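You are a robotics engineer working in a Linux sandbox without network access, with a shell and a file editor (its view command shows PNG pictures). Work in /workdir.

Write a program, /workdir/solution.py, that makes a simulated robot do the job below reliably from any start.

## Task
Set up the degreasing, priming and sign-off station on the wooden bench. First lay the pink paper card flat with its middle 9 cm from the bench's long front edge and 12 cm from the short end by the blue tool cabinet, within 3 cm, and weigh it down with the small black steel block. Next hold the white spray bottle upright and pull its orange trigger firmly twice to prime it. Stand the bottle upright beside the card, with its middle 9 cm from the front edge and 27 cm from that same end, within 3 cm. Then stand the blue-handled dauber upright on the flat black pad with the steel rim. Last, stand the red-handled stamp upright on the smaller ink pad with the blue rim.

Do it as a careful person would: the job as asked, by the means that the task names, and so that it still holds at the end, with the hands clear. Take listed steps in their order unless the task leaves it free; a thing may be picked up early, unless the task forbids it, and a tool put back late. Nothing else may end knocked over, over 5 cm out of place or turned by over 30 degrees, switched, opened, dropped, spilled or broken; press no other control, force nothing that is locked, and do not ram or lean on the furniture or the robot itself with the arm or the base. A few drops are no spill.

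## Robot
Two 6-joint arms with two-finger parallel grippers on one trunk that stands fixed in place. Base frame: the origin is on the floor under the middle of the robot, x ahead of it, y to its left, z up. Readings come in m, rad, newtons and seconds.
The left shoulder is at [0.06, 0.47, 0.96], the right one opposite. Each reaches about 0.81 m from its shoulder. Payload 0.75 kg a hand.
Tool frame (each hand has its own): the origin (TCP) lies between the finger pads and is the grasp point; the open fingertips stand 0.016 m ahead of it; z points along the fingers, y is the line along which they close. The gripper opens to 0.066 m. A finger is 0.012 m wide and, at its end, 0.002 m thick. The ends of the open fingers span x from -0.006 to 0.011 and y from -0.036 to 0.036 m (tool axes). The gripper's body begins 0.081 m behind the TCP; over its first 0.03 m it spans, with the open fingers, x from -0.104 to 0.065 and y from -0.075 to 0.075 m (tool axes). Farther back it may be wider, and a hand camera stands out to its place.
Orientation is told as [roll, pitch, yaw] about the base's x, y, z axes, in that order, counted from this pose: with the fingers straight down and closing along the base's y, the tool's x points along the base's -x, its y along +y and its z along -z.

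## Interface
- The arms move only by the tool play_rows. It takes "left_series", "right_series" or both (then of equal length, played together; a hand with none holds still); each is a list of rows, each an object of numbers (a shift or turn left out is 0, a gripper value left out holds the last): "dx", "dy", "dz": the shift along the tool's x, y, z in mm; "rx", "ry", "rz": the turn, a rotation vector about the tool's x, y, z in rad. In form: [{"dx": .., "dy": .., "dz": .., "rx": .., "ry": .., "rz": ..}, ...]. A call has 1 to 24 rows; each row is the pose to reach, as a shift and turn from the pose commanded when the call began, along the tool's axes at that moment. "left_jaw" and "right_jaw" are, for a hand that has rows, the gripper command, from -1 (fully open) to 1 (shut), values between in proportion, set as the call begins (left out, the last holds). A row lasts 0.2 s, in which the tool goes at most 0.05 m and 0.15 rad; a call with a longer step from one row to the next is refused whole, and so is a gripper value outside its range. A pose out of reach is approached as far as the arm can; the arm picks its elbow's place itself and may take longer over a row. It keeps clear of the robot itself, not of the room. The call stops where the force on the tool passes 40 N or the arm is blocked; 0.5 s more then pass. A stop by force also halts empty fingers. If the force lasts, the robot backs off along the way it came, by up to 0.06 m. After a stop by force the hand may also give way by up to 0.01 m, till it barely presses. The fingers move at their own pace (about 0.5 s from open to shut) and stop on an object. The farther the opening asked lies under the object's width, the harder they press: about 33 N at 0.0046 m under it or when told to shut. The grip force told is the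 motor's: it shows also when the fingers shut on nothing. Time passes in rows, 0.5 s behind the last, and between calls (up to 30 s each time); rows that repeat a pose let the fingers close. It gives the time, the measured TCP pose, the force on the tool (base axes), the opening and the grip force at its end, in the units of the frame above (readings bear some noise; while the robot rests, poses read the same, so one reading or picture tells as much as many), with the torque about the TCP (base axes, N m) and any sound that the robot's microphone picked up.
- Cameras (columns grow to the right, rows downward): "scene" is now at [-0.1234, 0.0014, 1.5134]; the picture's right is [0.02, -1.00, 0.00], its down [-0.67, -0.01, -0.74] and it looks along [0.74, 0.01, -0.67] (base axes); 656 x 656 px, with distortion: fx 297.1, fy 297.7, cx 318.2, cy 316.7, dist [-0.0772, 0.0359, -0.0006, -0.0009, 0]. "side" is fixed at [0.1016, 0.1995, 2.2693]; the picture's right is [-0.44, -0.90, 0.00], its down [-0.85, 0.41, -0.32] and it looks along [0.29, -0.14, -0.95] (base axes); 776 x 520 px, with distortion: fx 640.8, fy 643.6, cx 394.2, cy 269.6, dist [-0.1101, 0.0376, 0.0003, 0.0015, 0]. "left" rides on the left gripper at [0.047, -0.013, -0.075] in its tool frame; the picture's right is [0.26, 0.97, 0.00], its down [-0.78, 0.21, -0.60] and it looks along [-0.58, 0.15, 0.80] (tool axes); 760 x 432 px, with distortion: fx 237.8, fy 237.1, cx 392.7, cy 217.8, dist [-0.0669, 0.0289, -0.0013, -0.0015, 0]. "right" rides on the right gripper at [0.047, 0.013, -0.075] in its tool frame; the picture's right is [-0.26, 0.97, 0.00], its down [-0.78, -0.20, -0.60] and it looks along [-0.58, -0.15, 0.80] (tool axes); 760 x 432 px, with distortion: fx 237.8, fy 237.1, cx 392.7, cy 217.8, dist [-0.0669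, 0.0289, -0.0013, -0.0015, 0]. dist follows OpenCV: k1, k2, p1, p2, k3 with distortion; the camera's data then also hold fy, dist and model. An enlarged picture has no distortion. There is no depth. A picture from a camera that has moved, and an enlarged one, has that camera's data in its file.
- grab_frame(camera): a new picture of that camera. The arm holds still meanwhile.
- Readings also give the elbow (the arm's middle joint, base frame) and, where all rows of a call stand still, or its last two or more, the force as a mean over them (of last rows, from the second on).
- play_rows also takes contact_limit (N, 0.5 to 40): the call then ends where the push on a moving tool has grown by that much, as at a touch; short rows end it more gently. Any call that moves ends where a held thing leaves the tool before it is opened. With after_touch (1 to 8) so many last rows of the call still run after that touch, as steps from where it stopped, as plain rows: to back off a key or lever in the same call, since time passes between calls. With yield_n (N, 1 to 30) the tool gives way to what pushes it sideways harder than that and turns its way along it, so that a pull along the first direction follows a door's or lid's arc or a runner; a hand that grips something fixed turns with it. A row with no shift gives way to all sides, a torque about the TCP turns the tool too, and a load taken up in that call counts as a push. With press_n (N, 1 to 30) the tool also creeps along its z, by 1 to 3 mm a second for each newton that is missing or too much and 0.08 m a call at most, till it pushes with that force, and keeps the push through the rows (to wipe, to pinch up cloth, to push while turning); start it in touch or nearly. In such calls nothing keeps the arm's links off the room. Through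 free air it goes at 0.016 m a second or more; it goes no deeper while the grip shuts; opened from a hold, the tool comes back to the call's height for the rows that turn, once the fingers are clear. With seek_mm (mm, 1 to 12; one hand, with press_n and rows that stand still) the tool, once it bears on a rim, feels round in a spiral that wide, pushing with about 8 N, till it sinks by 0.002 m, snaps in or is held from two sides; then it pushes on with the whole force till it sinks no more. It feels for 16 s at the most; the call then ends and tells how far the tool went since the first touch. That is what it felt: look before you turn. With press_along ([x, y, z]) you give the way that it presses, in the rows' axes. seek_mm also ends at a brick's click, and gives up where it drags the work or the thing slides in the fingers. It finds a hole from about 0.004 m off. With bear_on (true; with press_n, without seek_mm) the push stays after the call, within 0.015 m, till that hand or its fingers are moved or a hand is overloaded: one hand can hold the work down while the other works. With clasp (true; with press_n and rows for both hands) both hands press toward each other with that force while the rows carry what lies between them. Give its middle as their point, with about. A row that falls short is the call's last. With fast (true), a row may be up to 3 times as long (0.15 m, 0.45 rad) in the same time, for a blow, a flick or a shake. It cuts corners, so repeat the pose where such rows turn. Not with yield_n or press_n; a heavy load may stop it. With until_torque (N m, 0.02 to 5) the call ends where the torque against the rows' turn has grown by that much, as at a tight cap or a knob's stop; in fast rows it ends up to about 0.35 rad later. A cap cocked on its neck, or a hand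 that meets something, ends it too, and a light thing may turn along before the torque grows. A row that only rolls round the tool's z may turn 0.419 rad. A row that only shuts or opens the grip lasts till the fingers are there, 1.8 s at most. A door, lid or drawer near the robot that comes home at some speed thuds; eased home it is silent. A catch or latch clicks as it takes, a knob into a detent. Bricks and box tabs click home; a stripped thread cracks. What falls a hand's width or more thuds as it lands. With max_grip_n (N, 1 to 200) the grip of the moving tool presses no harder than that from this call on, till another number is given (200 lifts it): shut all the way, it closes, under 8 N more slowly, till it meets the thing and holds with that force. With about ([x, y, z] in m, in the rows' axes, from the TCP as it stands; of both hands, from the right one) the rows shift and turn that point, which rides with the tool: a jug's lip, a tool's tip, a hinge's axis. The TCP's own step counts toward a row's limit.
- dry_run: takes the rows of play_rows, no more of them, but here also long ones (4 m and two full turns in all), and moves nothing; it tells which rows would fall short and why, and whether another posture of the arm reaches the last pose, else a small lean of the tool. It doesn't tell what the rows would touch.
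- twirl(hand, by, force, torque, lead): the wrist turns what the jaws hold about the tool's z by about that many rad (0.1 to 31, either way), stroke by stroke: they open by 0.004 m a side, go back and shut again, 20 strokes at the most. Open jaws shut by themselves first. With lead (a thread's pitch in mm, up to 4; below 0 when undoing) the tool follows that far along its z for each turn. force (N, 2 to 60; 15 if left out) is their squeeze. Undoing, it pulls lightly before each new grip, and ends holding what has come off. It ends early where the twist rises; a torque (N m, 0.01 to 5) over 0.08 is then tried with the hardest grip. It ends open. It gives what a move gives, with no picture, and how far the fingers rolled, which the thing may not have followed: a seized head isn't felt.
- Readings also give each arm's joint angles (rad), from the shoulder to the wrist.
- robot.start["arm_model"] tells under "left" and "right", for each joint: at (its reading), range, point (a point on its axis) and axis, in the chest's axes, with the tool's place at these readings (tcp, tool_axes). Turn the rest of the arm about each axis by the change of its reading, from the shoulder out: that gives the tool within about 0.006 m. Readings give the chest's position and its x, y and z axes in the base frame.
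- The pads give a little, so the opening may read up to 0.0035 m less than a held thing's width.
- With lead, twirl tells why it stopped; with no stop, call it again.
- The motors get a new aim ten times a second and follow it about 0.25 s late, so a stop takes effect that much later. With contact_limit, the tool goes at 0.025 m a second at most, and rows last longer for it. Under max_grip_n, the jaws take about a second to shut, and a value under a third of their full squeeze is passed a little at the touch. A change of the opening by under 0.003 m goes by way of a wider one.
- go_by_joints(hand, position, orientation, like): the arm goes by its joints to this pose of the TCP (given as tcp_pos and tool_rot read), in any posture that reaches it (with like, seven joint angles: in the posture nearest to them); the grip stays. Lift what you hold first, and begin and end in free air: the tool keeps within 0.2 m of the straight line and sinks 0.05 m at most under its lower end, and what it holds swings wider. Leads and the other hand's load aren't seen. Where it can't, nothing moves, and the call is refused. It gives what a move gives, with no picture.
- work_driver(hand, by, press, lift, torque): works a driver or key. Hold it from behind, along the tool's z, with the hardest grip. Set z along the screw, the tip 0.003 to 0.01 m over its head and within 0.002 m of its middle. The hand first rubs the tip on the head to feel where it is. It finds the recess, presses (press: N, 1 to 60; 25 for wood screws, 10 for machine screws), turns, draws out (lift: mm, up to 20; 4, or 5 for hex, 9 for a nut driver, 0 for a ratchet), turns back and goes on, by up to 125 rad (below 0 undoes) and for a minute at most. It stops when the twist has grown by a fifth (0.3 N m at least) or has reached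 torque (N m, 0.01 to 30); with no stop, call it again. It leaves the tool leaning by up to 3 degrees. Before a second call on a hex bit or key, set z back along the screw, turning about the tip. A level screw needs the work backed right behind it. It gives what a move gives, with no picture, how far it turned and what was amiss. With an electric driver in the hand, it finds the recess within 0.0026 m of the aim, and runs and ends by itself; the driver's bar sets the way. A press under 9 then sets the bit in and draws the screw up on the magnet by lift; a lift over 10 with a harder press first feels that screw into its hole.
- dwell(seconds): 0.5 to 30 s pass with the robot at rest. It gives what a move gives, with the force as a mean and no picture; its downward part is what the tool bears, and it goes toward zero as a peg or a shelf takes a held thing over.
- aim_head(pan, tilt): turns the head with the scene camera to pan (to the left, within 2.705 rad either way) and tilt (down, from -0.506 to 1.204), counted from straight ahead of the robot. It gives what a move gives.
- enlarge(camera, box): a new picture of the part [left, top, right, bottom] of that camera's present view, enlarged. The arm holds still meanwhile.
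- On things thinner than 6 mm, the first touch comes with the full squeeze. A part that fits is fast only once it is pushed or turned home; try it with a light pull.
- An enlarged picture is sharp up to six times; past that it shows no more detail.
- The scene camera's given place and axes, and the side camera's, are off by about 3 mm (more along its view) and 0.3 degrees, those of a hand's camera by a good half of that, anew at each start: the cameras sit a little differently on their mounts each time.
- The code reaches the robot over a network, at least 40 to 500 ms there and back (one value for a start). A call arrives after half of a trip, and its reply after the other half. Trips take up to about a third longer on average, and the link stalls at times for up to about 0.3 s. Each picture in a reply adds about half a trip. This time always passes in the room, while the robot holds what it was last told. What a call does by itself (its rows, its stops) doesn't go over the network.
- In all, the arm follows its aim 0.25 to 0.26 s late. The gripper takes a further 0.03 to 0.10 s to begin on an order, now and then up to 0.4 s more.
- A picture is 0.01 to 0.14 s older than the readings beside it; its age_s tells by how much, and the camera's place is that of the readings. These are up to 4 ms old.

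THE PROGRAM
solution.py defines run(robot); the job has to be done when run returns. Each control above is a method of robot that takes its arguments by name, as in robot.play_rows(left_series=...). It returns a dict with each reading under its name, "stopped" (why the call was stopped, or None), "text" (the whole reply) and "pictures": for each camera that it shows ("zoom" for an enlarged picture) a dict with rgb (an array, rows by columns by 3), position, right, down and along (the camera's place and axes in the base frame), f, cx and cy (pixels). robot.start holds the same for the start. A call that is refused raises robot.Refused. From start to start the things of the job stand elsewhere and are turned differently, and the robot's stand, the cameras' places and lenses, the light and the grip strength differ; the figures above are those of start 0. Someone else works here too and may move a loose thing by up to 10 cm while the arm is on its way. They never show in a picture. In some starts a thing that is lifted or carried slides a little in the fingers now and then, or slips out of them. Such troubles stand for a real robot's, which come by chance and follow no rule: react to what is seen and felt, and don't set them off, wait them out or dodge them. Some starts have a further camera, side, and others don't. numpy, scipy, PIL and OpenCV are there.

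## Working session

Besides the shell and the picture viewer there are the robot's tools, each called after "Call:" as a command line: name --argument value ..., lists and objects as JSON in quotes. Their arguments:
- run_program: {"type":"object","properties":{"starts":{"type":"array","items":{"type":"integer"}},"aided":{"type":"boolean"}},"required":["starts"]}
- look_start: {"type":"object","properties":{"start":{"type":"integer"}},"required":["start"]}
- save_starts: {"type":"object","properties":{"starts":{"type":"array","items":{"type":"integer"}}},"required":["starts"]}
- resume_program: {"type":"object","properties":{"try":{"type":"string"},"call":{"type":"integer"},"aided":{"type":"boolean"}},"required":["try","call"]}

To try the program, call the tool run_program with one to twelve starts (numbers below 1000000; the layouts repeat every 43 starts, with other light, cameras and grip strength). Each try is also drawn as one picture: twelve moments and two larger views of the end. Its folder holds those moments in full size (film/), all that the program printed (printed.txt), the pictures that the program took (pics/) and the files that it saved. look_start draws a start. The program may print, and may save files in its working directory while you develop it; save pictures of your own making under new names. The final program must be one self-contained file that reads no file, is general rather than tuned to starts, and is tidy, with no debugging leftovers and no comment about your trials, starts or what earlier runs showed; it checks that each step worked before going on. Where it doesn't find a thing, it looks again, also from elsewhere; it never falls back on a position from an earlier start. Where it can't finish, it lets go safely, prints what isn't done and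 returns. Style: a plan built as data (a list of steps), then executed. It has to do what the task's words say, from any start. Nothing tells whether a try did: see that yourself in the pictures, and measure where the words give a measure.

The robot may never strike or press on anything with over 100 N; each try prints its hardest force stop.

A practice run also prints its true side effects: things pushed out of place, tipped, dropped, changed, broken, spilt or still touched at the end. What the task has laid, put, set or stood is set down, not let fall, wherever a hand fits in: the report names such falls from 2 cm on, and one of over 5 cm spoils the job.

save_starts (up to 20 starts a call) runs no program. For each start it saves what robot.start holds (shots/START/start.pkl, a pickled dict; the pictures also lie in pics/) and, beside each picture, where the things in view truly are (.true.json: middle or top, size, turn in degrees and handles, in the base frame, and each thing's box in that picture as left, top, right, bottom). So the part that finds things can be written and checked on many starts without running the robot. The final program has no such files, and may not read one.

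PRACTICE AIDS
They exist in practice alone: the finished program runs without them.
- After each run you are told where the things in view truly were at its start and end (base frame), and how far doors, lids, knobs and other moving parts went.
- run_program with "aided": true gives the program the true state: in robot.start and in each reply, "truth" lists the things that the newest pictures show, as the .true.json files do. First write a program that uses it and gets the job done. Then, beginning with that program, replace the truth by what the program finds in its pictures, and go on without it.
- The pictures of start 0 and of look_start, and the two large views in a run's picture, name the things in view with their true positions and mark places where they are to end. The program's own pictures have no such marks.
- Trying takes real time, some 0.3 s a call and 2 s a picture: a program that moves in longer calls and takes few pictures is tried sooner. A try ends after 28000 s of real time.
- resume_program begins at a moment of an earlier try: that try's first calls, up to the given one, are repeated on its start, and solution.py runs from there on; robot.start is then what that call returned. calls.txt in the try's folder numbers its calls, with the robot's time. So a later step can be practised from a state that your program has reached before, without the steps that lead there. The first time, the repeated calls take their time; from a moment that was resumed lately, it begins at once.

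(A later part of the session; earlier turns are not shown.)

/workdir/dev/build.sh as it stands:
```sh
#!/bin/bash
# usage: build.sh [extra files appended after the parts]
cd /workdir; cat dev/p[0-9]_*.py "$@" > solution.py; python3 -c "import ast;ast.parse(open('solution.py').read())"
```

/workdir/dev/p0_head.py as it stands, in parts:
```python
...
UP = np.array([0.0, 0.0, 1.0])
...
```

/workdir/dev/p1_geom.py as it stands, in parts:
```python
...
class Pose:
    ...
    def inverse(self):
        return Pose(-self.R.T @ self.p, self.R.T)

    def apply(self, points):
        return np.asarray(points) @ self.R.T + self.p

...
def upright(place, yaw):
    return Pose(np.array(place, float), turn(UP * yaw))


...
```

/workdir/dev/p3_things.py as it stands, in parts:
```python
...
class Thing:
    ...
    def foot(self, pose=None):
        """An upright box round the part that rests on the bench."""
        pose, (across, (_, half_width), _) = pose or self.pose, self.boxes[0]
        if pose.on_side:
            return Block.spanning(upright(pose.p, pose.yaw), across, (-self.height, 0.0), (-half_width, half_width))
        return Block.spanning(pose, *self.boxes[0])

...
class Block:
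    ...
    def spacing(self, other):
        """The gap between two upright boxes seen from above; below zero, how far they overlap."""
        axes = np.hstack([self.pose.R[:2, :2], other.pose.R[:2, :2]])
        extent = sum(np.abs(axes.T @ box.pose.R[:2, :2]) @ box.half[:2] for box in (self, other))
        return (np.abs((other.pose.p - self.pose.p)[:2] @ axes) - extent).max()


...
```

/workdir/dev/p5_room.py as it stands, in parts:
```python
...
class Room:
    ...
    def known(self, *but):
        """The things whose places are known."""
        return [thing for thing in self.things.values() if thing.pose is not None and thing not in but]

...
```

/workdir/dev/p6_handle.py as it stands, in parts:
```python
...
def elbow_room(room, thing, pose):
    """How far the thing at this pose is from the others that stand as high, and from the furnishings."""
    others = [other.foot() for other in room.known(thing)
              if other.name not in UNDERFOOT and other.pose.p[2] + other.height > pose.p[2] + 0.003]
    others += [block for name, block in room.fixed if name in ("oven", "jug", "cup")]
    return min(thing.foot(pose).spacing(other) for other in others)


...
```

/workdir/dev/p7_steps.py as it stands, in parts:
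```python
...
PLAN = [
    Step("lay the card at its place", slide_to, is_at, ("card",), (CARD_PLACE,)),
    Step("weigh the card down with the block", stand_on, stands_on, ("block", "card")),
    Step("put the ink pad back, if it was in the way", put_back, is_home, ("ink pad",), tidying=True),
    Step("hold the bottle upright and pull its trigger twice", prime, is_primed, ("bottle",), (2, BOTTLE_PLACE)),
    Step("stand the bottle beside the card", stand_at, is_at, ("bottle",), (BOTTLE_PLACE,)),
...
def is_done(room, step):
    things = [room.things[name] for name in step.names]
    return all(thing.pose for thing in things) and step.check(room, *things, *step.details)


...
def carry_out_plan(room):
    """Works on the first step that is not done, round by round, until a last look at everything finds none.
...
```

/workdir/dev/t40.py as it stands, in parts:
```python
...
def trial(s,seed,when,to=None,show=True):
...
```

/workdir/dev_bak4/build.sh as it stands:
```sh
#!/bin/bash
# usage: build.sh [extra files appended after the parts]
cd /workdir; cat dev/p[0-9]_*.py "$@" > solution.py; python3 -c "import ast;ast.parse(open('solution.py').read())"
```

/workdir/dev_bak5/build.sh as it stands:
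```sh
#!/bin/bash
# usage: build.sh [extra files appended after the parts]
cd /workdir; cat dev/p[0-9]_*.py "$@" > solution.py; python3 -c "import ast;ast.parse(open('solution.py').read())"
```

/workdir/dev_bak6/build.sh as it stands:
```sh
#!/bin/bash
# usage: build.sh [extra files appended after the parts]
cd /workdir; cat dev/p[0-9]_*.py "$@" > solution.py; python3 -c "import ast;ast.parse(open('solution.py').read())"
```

```bash
cd /workdir; cat dev/p4_arm.py; cat dev/dbg.py
```

```text
# ---------------------------------------------------------------- arms

OPEN = 0.066
FINGERTIP = np.array([0.003, 0.0, 0.016])
RIGHT_CAMERA = np.array([0.047, 0.0127, -0.0755])
# Cross-sections of a finger: z, x from, x to, thickness.
FINGER_SECTIONS = ((0.016, -0.002, 0.008, 0.002), (-0.037, -0.017, 0.028, 0.027), (-0.06, -0.021, 0.032, 0.032),
                   (-0.075, -0.024, 0.034, 0.032))
# Spheres that bound the hand: x, y, z, radius. A finger's y counts from its pad.
FINGER_SPHERES = np.array(
    [(0.003, 0.002, 0.013, 0.003), (0.003, 0.0045, 0.004, 0.005)]
    + [(x, r, z, r) for z, r, xs in ((-0.008, 0.006, (-0.002, 0.009)), (-0.022, 0.008, (-0.005, 0.014)),
                                     (-0.038, 0.011, (-0.007, 0.018)), (-0.058, 0.012, (-0.011, 0.004, 0.02)))
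       for x in xs])
HAND_SPHERES = np.array(
    [(x, y, -0.09, 0.022) for x in (-0.012, 0.018) for y in (-0.06, -0.03, 0.0, 0.03, 0.06)]
    + [(0.049, y, -0.083, 0.018) for y in (-0.013, 0.013)]
    + [(-0.088, 0, -0.125, 0.036), (-0.045, 0, -0.12, 0.022)]
    + [(0, 0, -0.125, 0.032), (0, 0, -0.16, 0.035), (0, 0, -0.2, 0.042)])


def finger_spheres(gap):
    one = FINGER_SPHERES + [0, gap / 2, 0, 0]
    return np.vstack([one, one * [1, -1, 1, 1]])


def finger_hulls(gap):
    return [np.vstack([corners((low, high), (side * gap / 2, side * (gap / 2 + thickness)), (z,))
                       for z, low, high, thickness in FINGER_SECTIONS]) for side in (1, -1)]


def tool_turn(heading, tilt, camera_on_top):
    """The fingers lean `tilt` from straight down toward `heading` and close along a level line."""
    return turn(UP * heading) @ turn([0, -tilt, 0]) @ FINGERS_DOWN @ turn(UP * np.pi * camera_on_top)


def between(start, end, step=0.004):
    """A stack of poses along the straight line from start to end, both included."""
    twist = start.twist_to(end)
    twists = np.linspace(0, twist, int(max(length(twist[:3]), 0.2 * length(twist[3:])) / step) + 2)
    return Pose(start.p + twists[:, :3], turn(twists[:, 3:]) @ start.R)


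class Link:
    """The robot's controls, its arms, its latest readings, and the number of clicks that it has heard."""

    def __init__(self, robot):
        self.robot, self.readings, self.clicks = robot, robot.start, 0
        self.arms = {side: Arm(self, side) for side in ("left", "right")}

    def call(self, control, **arguments):
        try:
            reply = getattr(self.robot, control)(**arguments)
        except self.robot.Refused as refusal:
            raise Trouble(f"{control} was refused: {refusal}") from refusal
        if "left_tcp_pos" in reply:
            self.readings = reply
        self.clicks += str(reply.get("heard")).count("click")
        return reply

    def picture(self, camera, box=None):
        if box is None:
            return View(self.call("grab_frame", camera=camera)["pictures"][camera])
        return View(self.call("enlarge", camera=camera, box=box)["pictures"]["zoom"])


class Arm:
    """One arm. Its joints and poses are the true ones: the readings, put right by what its camera has shown."""
    LOW = np.array([-0.9, -0.75, 0.5, -2.6, 0.22, -2.96])
    HIGH = np.array([1.7, 1.15, 2.4, 2.6, 1.85, 2.96])
    FRICTION_LAG = np.array([3, 12, 8, 5, 4, 4.5]) * 0.001
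    GIVE = np.array([0.0, 5.5, 6, 20, 12, 0.0]) * 0.001
    REST = np.array([-0.3, -0.6, 1.85, 0.0, 1.6, 0.0])

    def __init__(self, link, side):
        self.link, self.side = link, side
        self.mirror = np.diag([1.0, -1.0 if side == "left" else 1.0, 1.0])
        start = link.readings
        model = start["arm_model"][side]
        _, shoulder, _, elbow, _, wrist, _ = np.array(model["point"])
        self.shoulder = shoulder + start["chest position"]
        self.upper, self.fore = length(elbow - shoulder), length(wrist - elbow)
        self.hand = length(model["tcp"] - wrist)
        self.crook = np.arccos(unit(elbow - shoulder) @ unit(wrist - elbow)) - model["at"][3]
        self.mount = Pose(self.mirror @ RIGHT_CAMERA, self.read_pose().R.T @ View(start["pictures"][side]).pose.R)
        self.error = np.zeros(9)
        self.error_spread = np.diag(np.repeat([0.012, 0.04, 0.006], 3) ** 2)
        self.command, self.slack = self.joints, np.zeros(6)
        self.last_fix, self.camera_ys = np.full(6, np.inf), []
        self.wood = WOOD_TINT * 230
        self.held, self.grip, self.held_gap, self.slid = None, None, 0.0, 0.0

    # Kinematics. The left arm is the mirror image of the right one.

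    def chain(self, joints):
        """Elbow, wrist and tool places from the shoulder, and the tool's axes, for one or many sets of joints."""
        q = np.atleast_2d(joints)
        forearm = Rotation.from_euler("ZY", np.c_[q[:, 0], q[:, 1] + q[:, 2]])
        elbow = Rotation.from_euler("ZY", np.c_[q[:, 0], q[:, 1] - self.crook]).apply(UP * self.upper)
        wrist = elbow + forearm.apply(UP * self.fore)
        axes = (forearm * Rotation.from_euler("ZYZ", q[:, 3:])).as_matrix()
        tcp = wrist + axes[:, :, 2] * self.hand
        return elbow @ self.mirror, wrist @ self.mirror, tcp @ self.mirror, self.mirror @ axes @ self.mirror

    def bare_pose(self, joints):
        _, _, tcp, axes = self.chain(joints)
        return Pose(self.shoulder + tcp[0], axes[0])

    def bare_joints(self, poses):
        """One set of joints for each pose of a stack."""
        axes = self.mirror @ poses.R.reshape(-1, 3, 3) @ self.mirror
        wrist = (poses.p - self.shoulder) @ self.mirror - self.hand * axes[:, :, 2]
        reach = length(wrist)
        bend = np.arccos(np.clip((reach ** 2 - self.upper ** 2 - self.fore ** 2) / (2 * self.upper * self.fore), -1, 1))
        heading = np.arctan2(wrist[:, 1], wrist[:, 0])
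        lean = (np.arccos(wrist[:, 2] / reach)
                - np.arctan2(self.fore * np.sin(bend), self.upper + self.fore * np.cos(bend)))
        w = Rotation.from_euler("ZY", np.c_[heading, lean + bend]).inv().as_matrix() @ axes
        return np.c_[heading, lean + self.crook, bend - self.crook, np.arctan2(w[:, 1, 2], w[:, 0, 2]),
                     np.arccos(np.clip(w[:, 2, 2], -1, 1)), np.arctan2(w[:, 2, 1], -w[:, 2, 0])]

    def pose_at(self, joints):
        return self.bare_pose(joints).shifted(self.error[6:])

    def joints_for(self, poses):
        return self.bare_joints(poses.shifted(-self.error[6:]))

    def rates(self, joints):
        """The tool's twist for a turn of each joint."""
        here = self.bare_pose(joints)
        return np.array([here.twist_to(self.bare_pose(joints + step)) for step in np.eye(6) * 1e-4]).T / 1e-4

    def leeway(self, joints):
        """How far the joints are from the ends of their ranges."""
        read = joints - self.error[:6]
        return np.minimum(read - self.LOW, self.HIGH - read).min(-1)

    def trace(self, poses, leeway=-0.05):
        """The joints for a chain of poses, or None if the arm cannot follow it."""
        path = self.joints_for(poses)
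        smooth = len(path) < 2 or np.abs(np.diff(path, axis=0)).max() < 0.5
        return path if smooth and self.leeway(path).min() > leeway else None

    def outward(self, poses, lean):
        """The poses, moved outward where needed so that the upper arm, now at `lean`, never rises under a load."""
        joints = self.joints_for(poses)
        wrists = self.chain(joints)[1]
        slant = np.maximum.accumulate(np.maximum(joints[:, 1], lean)) - self.crook
        drop = self.upper * np.cos(slant) - wrists[:, 2]
        reach = self.upper * np.sin(slant) + np.sqrt(np.maximum(self.fore ** 2 - drop ** 2, 0))
        return poses.shifted(wrists * [1, 1, 0] * (reach / length(wrists[:, :2]) - 1)[:, None])

    def spheres(self, joints, extra=np.empty((0, 4))):
        """Middles and radii of spheres about the links, the hand and `extra` ones in the tool's frame."""
        elbow, wrist, tcp, axes = self.chain(joints)
        on_tool = np.vstack([HAND_SPHERES, extra])
        upper = elbow[:, None] * np.linspace(0.4, 0.8, 3)[:, None]
        fore = elbow[:, None] + (wrist - elbow)[:, None] * np.linspace(0, 0.85, 6)[:, None]
        middles = np.concatenate([upper, fore, tcp[:, None] + on_tool[:, :3] @ axes.transpose(0, 2, 1)], axis=1)
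        return middles + self.shoulder + self.error[6:], np.r_[np.full(9, 0.048), on_tool[:, 3]]

    # Readings.

    def read_pose(self):
        readings = self.link.readings
        axes = Rotation.from_euler("xyz", readings[f"{self.side}_tool_rot"]).as_matrix() @ FINGERS_DOWN
        return Pose(np.array(readings[f"{self.side}_tcp_pos"]), axes)

    @property
    def joints(self):
        return self.bare_joints(self.read_pose())[0] + self.error[:6]

    @property
    def pose(self):
        return self.pose_at(self.joints)

    @property
    def gap(self):
        return max(self.link.readings[f"{self.side}_finger_gap"], 0.0)

    @property
    def at_rest(self):
        return np.abs(self.joints - self.REST).max() < 0.2

    @property
    def strayed(self):
        """How far the joints have turned since a picture last showed where the hand is."""
        return np.abs(self.joints - self.last_fix).max()

    @property
    def sag(self):
        """By how much the joints' aims lead them, apart from friction: this is what bears a load."""
        return self.command - self.slack - (self.joints - self.error[:6])

    def friction_lag(self, joints):
        """By how much each joint trails its aim when it turns back, and when it turns forward."""
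        back = -self.FRICTION_LAG
        back[1] = self.FRICTION_LAG[1] - np.clip(0.08 * length(self.chain(joints)[2][0, :2]), 0.024, 0.046)
        return back, self.FRICTION_LAG

    def bearing(self, weight):
        """The sag with which the arm bears this weight where it is now."""
        return weight * self.GIVE * self.rates(self.joints)[2]

    def track_load(self):
        """Keeps the held thing's pose up to date, and makes sure that it is still there."""
        thing = self.held
        if thing:
            thing.pose = self.pose * self.grip.inverse()
            if self.gap < 0.4 * self.held_gap:
                self.held = None
                raise Trouble(f"the {thing.name} slipped out of the hand")

    def picture(self):
        """A picture from the hand, placed where the hand is thought to be."""
        view = self.link.picture(self.side)
        view.pose, view.wood = self.pose * self.mount, self.wood
        return view.covered([self.pose.apply(hull) for hull in finger_hulls(self.gap)])

    def align_camera(self, view):
        """Puts the camera's sideways place on the hand right, if the picture shows both fingertips' inner edges."""
        outward, edges = np.arange(-0.008, 0.006, 0.0002), []
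        for side in 1, -1:
            lines = corners((0.001,), side * (self.gap / 2 + outward), (0.014, 0.012, 0.01)).reshape(-1, 3, 3)
            red = view.balanced(self.pose.apply(lines))[0][..., 0].mean(1)
            fall = red[:-8] - red[8:]
            if fall.max() < 0.15 or red[:fall.argmax() + 1].min() < 0.35:
                return
            edges.append(outward[fall.argmax() + 4])
        if -0.005 < sum(edges) < 0.001:
            self.camera_ys.append(self.mount.p[1] - (edges[0] - edges[1]) / 2)
            self.mount.p[1] = np.median(self.camera_ys)

    def look(self, grain, clutter):
        """A picture from the hand, whose place is put right by the bench's grain if the picture shows enough of it.

        `clutter` are the hulls of things that may hide the bench.
        """
        view, joints, expected = self.picture(), self.joints, self.pose
        bare = view.covered(clutter)
        bare.balance_on(grain.bench)
        view.wood = self.wood = bare.wood
        self.align_camera(view)
        view.pose = bare.pose = expected * self.mount
        matched = grain.match(bare, expected)
        if matched is None:
            return view
        (found, covariance), travel = matched, np.minimum(np.abs(joints - self.last_fix), 1.0)
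        spread = self.error_spread + np.diag(np.r_[(0.002 + 0.006 * travel) * [1, 1, 1, 2, 2, 2], [0.001] * 3] ** 2)
        rates = np.c_[self.rates(joints), np.eye(6, 3)]
        gain = spread @ rates.T @ np.linalg.inv(rates @ spread @ rates.T + covariance)
        self.error = self.error + gain @ expected.twist_to(found)
        self.error_spread, self.last_fix = spread - gain @ rates @ spread, self.joints
        self.track_load()
        return view.placed(self.pose * self.mount)

    # Moves.

    def play(self, path, speed=0.2, sag=None):
        """Follows a path of joints from where the arm is. Gives the reason if it was stopped, else None.

        The aims lead the joints by their friction and by the present sag, which changes to `sag` if that is given.
        """
        path = np.vstack([self.joints, path]) - self.error[:6]
        _, _, tcp, axes = self.chain(path)
        turned = Rotation.from_matrix(axes[1:] @ axes[:-1].transpose(0, 2, 1)).magnitude()
        rows_needed = np.max([length(np.diff(tcp, axis=0)) / (0.2 * speed), turned / min(0.12, speed),
                              np.abs(np.diff(path, axis=0)).max(1) / 0.2], axis=0)
        progress = np.r_[0, np.cumsum(rows_needed + 1e-6)]
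        count = max(int(progress[-1]) + 1, 2 if sag is None else 6)
        marks = np.linspace(0, progress[-1], count + 1)[1:]
        steps = np.array([np.interp(marks, progress, joint) for joint in path.T]).T
        for chunk in np.array_split(steps, (count + 21) // 22):
            previous, slack, aims = self.joints - self.error[:6], self.slack, [self.command]
            for step, lead in zip(chunk, np.linspace(self.sag, self.sag if sag is None else sag, len(chunk) + 1)[1:]):
                slack, previous = np.clip(slack + 6 * (step - previous), *self.friction_lag(step)), step
                stride = self.bare_pose(aims[-1]).twist_to(self.bare_pose(step + lead + slack))
                parts = int(max(length(stride[:3]) / 0.046, length(stride[3:]) / 0.14)) + 1
                aims += list(np.linspace(aims[-1], step + lead + slack, parts + 1)[1:])
            for first in range(1, len(aims), 24):
                reason = self.send(aims[first:first + 24], slack)
                if reason:
                    return reason
        return None

    def send(self, aims, slack):
        """Plays one row for each set of joint aims. Gives the reason if the call was stopped, else None.

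        A stop sets the aims of both arms to where they are.
        """
        origin = self.bare_pose(self.command).inverse()
        rows = [dict(zip(("dx", "dy", "dz", "rx", "ry", "rz"), np.r_[row.p * 1000, turn_vector(row.R)].tolist()))
                for row in (origin * self.bare_pose(aim) for aim in aims)]
        reply = self.link.call("play_rows", **{f"{self.side}_series": rows})
        reason = reply["stopped"] or next((key for key in reply if "out of reach" in key), None)
        self.command, self.slack = aims[-1], slack
        for arm in self.link.arms.values():
            if reply["stopped"] or (reason and arm is self):
                arm.command, arm.slack = arm.joints - arm.error[:6], np.zeros(6)
        self.track_load()
        return reason

    def follow(self, path, speed=0.2, sag=None):
        reason = self.play(path, speed, sag)
        if reason:
            raise Trouble(f"the {self.side} arm was stopped: {reason}")

    def line_to(self, pose):
        path = self.trace(between(self.pose, pose), leeway=-0.08)
        if path is None:
            raise Trouble(f"the {self.side} arm cannot go straight there")
        return path[1:]

    def move(self, pose, speed=0.06, sag=None):
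        self.follow(self.line_to(pose), speed, sag)

    def settle(self, pose, within, blocked_at=0.03):
        """Goes straight to the pose and corrects until it is that near, along x, y and z. Backs off if blocked."""
        start, sag = self.pose, self.sag
        for attempt in range(4):
            self.move(pose)
            miss = self.pose.p - pose.p
            if length(miss / within) < 1:
                return
            if length(miss) > blocked_at + 0.003 * attempt:
                self.move(start, sag=sag)
                raise Trouble(f"something is in the way of the {self.side} hand")

    def set_gap(self, gap):
        self.link.call("play_rows", **{f"{self.side}_series": [{}], f"{self.side}_jaw": 1 - 2 * gap / OPEN})


import pickle, traceback, time as _time, functools
np.set_printoptions(suppress=True, linewidth=200, precision=3, legacy="1.25")
_NM={'index card':'card','setting block':'block','spray bottle':'bottle','primer dauber':'dauber','rubber stamp':'stamp','ink pad':'ink pad','primer pad':'primer pad'}
_G={'n':0,'truth':{},'room':None,'pic':0}
_F=open('trace.txt','w')
def note(*a): print(f"[{_G['n']}]",*a,file=_F,flush=True)
def mm(v): return (np.array(v)*1000).round(1)
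_call=Link.call
def _dcall(self,control,**k):
    _G['n']+=1
    r=_call(self,control,**k); _G['last']=r
    for t in r.get('truth') or []:
        if t['name'] in _NM: _G['truth'][_NM[t['name']]]=t
    if control in('play_rows','dwell'):
        h='left' if 'left_series' in k else 'right'
        extra={a:b for a,b in r.items() if not a.startswith(('left','right','chest','head')) and a not in('text','time','pictures','truth','stopped','stops so far')}
        o={a:(np.round(b,2) if not isinstance(b,bool) else b) for a,b in k.items() if 'series' not in a}
        note(control[:4],h[0],len(k.get(h+'_series',[])),o or '','t',r['time'],'F',r[h+'_force'],'gap',r[h+'_finger_gap'],r[h+'_grasp_force'],r['stopped'] or '',extra or '')
    return r
Link.call=_dcall
_play=Arm.play
def _dplay(self,path,*a,**k):
    r=_play(self,path,*a,**k); e=self.pose_at(np.array(path)[-1]).twist_to(self.pose)
    note('   at',mm(self.pose.p-[0,0,.9]),'miss',mm(e[:3]),np.degrees(e[3:]).round(1),'dq',mm(self.joints-np.array(path)[-1]).round(0),'lead',mm(self.command-self.joints+self.error[:6]).round(0))
    return r
Arm.play=_dplay
_look=Arm.look
def _dlook(self,*a):
    p=self.pose; t=_time.process_time(); v=_look(self,*a); e=p.twist_to(self.pose); _G['pic']+=1
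    note('look',self.side,'UNMATCHED' if self.strayed>1e-4 else '', 'fix',mm(e[:3]),np.degrees(e[3:]).round(1),'err',mm(self.error).round(0),'cam',mm(self.mount.p[1]),round(_time.process_time()-t,1))
    if v is not None and _G['room']:
        rm=_G['room']
        pickle.dump(dict(view=v.__dict__|{'pose':(v.pose.p,v.pose.R)},side=self.side,tool=(self.pose.p,self.pose.R),gap=self.gap,held=self.held and self.held.name,grip=self.grip and (self.grip.p,self.grip.R),bench=(rm.bench.p,rm.bench.R),things={n:(t.pose.p,t.pose.R) for n,t in rm.things.items() if t.pose},truth=dict(_G['truth'])),open(f"look{_G['n']:03d}.pkl",'wb'))
    return v
Arm.look=_dlook
_recheck=Room.recheck
def _drecheck(self,view,thing,refine=True):
    b=thing.pose; r=_recheck(self,view,thing,refine); t=_G['truth'].get(thing.name); head=view.pose.p[2]>1.45
    e=mm(thing.pose.p-t['centre'])[:2] if t else None
    if (refine and not head) or r==GONE or length(thing.pose.p-b.p)>0.006 or (t and length(e)>16 and r==SEEN):
        s=_G.get('s'); note('  head' if head else '  hand',thing.name,r,s and (round(s.fit,2),round(s.in_view,2)),'moved',mm(thing.pose.p-b.p)[:2],round(np.degrees(b.twist_to(thing.pose)[5])),'true',e)
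    return r
Room.recheck=_drecheck
_fit=fit_thing
def fit_thing(*a,**k):
    _G['s']=_fit(*a,**k); return _G['s']
_search=Room.search
def _dsearch(self,view,thing,*a):
    p=_search(self,view,thing,*a); t=_G['truth'].get(thing.name)
    if _G['n']>8 or p is None or (t and length(p.p[:2]-t['centre'][:2])>0.015): note('  search',thing.name,'head' if view.pose.p[2]>1.45 else 'hand',p and mm(p.p),'true',t and (mm(t['centre']),t.get('tilt')))
    return p
Room.search=_dsearch
_slide=Room.measure_slide
def _dslide(self,view,arm):
    _slide(self,view,arm); t=_G['truth'].get(arm.held.name)
    note('  slid',mm(arm.slid),'z',mm(arm.held.pose.p[2]-.9),'true',t and (mm(t['foot_top_z'][0]-.9),t['tilt'],mm(arm.held.pose.p-t['centre'])[:2]))
Room.measure_slide=_dslide
_init=Room.__init__
def _dinit(self,robot):
    _init(self,robot); _G['room']=self
    for t in robot.start.get('truth') or []:
        if t['name'] in _NM: _G['truth'][_NM[t['name']]]=t
Room.__init__=_dinit
_choose=choose_move
def choose_move(room,thing,*a,**k):
    t=_time.process_time(); _G['quiet']=True
    try: m=_choose(room,thing,*a,**k)
    except Trouble: note('choose',thing.name,'NONE',[n for n,x in room.things.items() if x.pose is None],round(_time.process_time()-t,1)); raise
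    finally: _G['quiet']=False
    z=(thing.pose*m.grip).R
    note('choose',thing.name,m.arm.side,'head',round(np.degrees(np.arctan2(z[1,2],z[0,2]))),'tilt',round(np.degrees(np.arccos(min(1,-z[2,2])))),'top',z[2,0]>0,'turn',round(np.degrees(thing.pose.twist_to(m.goal)[5])),'goal',mm(room.bench.inverse().apply(m.goal.p)),'lift',mm(m.way.p[-1,2]-m.goal.p[2]),round(_time.process_time()-t,1))
    return m
_tinit=Trouble.__init__
def _dt(self,*a):
    _tinit(self,*a)
    if not _G.get('quiet'): note('TROUBLE',*a)
Trouble.__init__=_dt

def _wrap(step):
    do=step.do
    def f(room,*a):
        note('STEP',step.words); do(room,*a)
        note('DONE',is_done(room,step),{n:(t.pose and mm(room.bench.inverse().apply(t.pose.p))[:2].round().tolist()) for n,t in room.things.items() if n in step.names})
    step.do=f
for _s in PLAN: _wrap(_s)
_sight=sight_trigger
def sight_trigger(room,view,bottle):
    b=bottle.pose; _sight(room,view,bottle); note('  trigger moved',mm(bottle.pose.p-b.p),'z',mm(bottle.pose.p[2]-.9),[(t.get('tilt'),t.get('now'),t.get('foot_top_z')) for t in _G['last'].get('truth') or [] if 'bottle' in t['name']])
_run=run
def run(robot):
    try: _run(robot)
    except Exception: note(traceback.format_exc()); raise
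```

```bash
cd /workdir; cat dev/t7.py | head -50; cat > dev/t49.py <<'EOF'
# offline: the stamp/dauber lies on its side somewhere between its start and its pad, with everything else done
src=open('/workdir/dev/t40.py').read().split("if __name__")[0]; exec(src)
import collections
tally=collections.Counter()
for s in map(int,sys.argv[2:]) if len(sys.argv)>2 else range(43):
    name=sys.argv[1]
    room=trial(s,50,99,show=False)
    T=room.things; thing=T[name]; base=T['ink pad' if name=='stamp' else 'primer pad']
    if name=='dauber': T['stamp'].pose=T['stamp'].first_seen
    for k in range(200):
        u=rng.uniform(); place=thing.first_seen.p*u+base.pose.p*(1-u)+np.r_[rng.normal(size=2)*0.03,0]
        pose=upright([*place[:2],room.bench.p[2]],rng.uniform(0,2*np.pi))*thing.toppled
        pts=room.bench.inverse().apply(pose.apply(thing.points))
        if pts[:,:2].min()>0.0 and pts[:,0].max()<0.325 and elbow_room(room,thing,pose)>0.002 and all(thing.foot(pose).spacing(o.foot())>0.002 for o in room.known(thing) if o.name!='card'): break
    else: print('no spot',s); continue
    thing.pose=pose; out.clear(); t0=time.time(); buf=io.StringIO()
    try:
        with contextlib.redirect_stdout(buf): carry_out_plan(room)
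    except Trouble as e: pass
    bad=[st.names[0] for st in PLAN if not is_done(room,st)]
    tally[bool(bad)]+=1
    print('BAD' if bad else 'ok ',s,(room.bench.inverse().apply(pose.apply(UP*0.066))[:2]*1000).round(),round(np.degrees(np.arctan2(pose.R[1,2],pose.R[0,2]))),f'{time.time()-t0:.0f}s',' | '.join(out),flush=True)
print(tally)
EOF
(timeout 560 python3 dev/t40.py 50:51 99 > /tmp/reg.txt 2>&1 &) ; timeout 560 python3 dev/t49.py stamp 2>&1 | cut -c1-220; grep -c '^ok' /tmp/reg.txt; grep -v '^ok' /tmp/reg.txt | head
```

```text
# offline planning test on true layouts
exec(open('/workdir/dev/lib.py').read())
NM={'index card':'card','setting block':'block','spray bottle':'bottle','primer dauber':'dauber','rubber stamp':'stamp','ink pad':'ink pad','primer pad':'primer pad'}
def true_room(s):
    room=fake_room(s); tr={}
    for f in glob.glob(f'/workdir/shots/{s}/pics/*.true.json'):
        j=json.load(open(f))
        for t in (j if isinstance(j,list) else j['things']): tr[t['name']]=t
    top=tr['fitting bench top']; c=top.get('top') or top.get('centre')
    room.bench=upright([c[0]-0.35,c[1]-1.2,0.9],0)
    room.fixed+=[(n,Block.spanning(room.bench,*r)) for n,r in FURNISHINGS.items()]
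    for k,n in NM.items():
        t=tr[k]; yaw=np.radians(t['yaw']); p=np.r_[t['centre'][:2],0.9]
        if n=='bottle': yaw-=np.pi; p[1]+=0.0025
        room.things[n].pose=room.things[n].first_seen=upright(p,yaw)
    for arm in room.arms.values():
        P=arm.bare_pose(arm.REST)
        room.link.readings={**room.link.readings,arm.side+'_tcp_pos':P.p,arm.side+'_tool_rot':Rotation.from_matrix(P.R@FINGERS_DOWN).as_euler('xyz')}
    return room
def say(room,thing,m):
    z=(thing.pose*m.grip).R; g=room.bench.inverse().apply(m.goal.p)*1000
    lift=(m.way.p[-1,2]-m.goal.p[2])*1000; path=path_along(room,thing,m,m.way)
    out.append(f"{thing.name[:4]} {m.arm.side[0]} h{np.degrees(np.arctan2(z[1,2],z[0,2])):.0f} t{np.degrees(np.arccos(min(1,-z[2,2]))):.0f}{'T' if z[2,0]>0 else 'b'} ({g[0]:.0f},{g[1]:.0f})"+(f" L{lift:.0f}" if lift>27 else '')+(f" n{len(m.way.p)}" if len(m.way.p)>45 else ''))
class Planned(Exception): pass
def shift(room,thing,m):
    say(room,thing,m); thing.home=thing.home or thing.pose; thing.pose=m.goal
def carry(room,thing,m,**k):
    shift(room,thing,m); raise Planned
def drag(room,thing,m): shift(room,thing,m)
if __name__=='__main__':
  for s in map(int,sys.argv[1:]) if len(sys.argv)>1 else range(43):
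    room=true_room(s); out=[]; t0=time.time()
    for step in PLAN:
        things=[room.things[n] for n in step.names]
        try:
            for _ in range(3):
                if is_done(room,step): break
                try: step.do(room,*things,*step.details)
                except Planned: room.pulls=2*(step.do is prime or room.pulls>0)
            else: out.append('NOT DONE '+step.names[0])
        except Trouble as e: out.append('TROUBLE '+str(e))
        if step.do is put_back and things[0].foot().spacing(room.things['card'].foot())<0.003: out.append(f"overlap {things[0].foot().spacing(room.things['card'].foot())*1000:.0f}")
        room.finished.append(things[0])
    print(s,f'{time.time()-t0:.0f}s',' | '.join(out),flush=True)
Traceback (most recent call last):
  File "/workdir/dev/t49.py", line 2, in <module>
    src=open('/workdir/dev/t40.py').read().split("if __name__")[0]; exec(src)
                                                                    ~~~~^^^^^
  File "<string>", line 3
    src=open('/workdir/dev/t7.py').read().split("
                                                ^
SyntaxError: unterminated string literal (detected at line 3)
0
```

```bash
cd /workdir; sed -i 's/split("if __name__")\[0\]; exec(src)/rsplit("\\nif __name__",1)[0]; exec(src)/' dev/t49.py; head -3 dev/t49.py; timeout 560 python3 dev/t49.py stamp 2>&1 | cut -c1-220; grep -c '^ok' /tmp/reg.txt; grep -v '^ok' /tmp/reg.txt | head
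```

```text
# offline: the stamp/dauber lies on its side somewhere between its start and its pad, with everything else done
src=open('/workdir/dev/t40.py').read().rsplit("\nif __name__",1)[0]; exec(src)
import collections
BAD 0 [229. 183.] 14 104s 
BAD 1 [175.  67.] 31 88s 
BAD 2 [275.  37.] -88 45s 
BAD 3 [132. 167.] 147 117s 
BAD 4 [224. 134.] -109 103s 
ok  5 [224. 122.] -176 1s stam r h4 t30b (163,117) n77
ok  6 [162.  25.] -82 1s stam r h98 t24b (91,168) n57
ok  7 [239. 164.] -154 3s stam r h26 t38b (246,266) L32 n67
43
```

```bash
cd /workdir; pkill -f t49.py; mkdir -p dev_topple; cp dev/p[0-9]_*.py dev_topple/; cp dev_bak10/p[0-9]_*.py dev/; bash dev/build.sh; md5sum solution.py; diff solution.py /tmp/clean_041.py; awk 'length>120' solution.py | wc -l; wc -l solution.py; cp solution.py /tmp/clean_043.py
```

```text
dab83c7a963bbee4122f2f96595ce83f  solution.py
29c29
<     "oven": ((OVEN_FRONT, 0.75), (0.018, 0.42), (0.0, 0.53)),
---
>     "oven": ((OVEN_FRONT, 0.75), (0.035, 0.42), (0.0, 0.53)),
0
1995 solution.py
```

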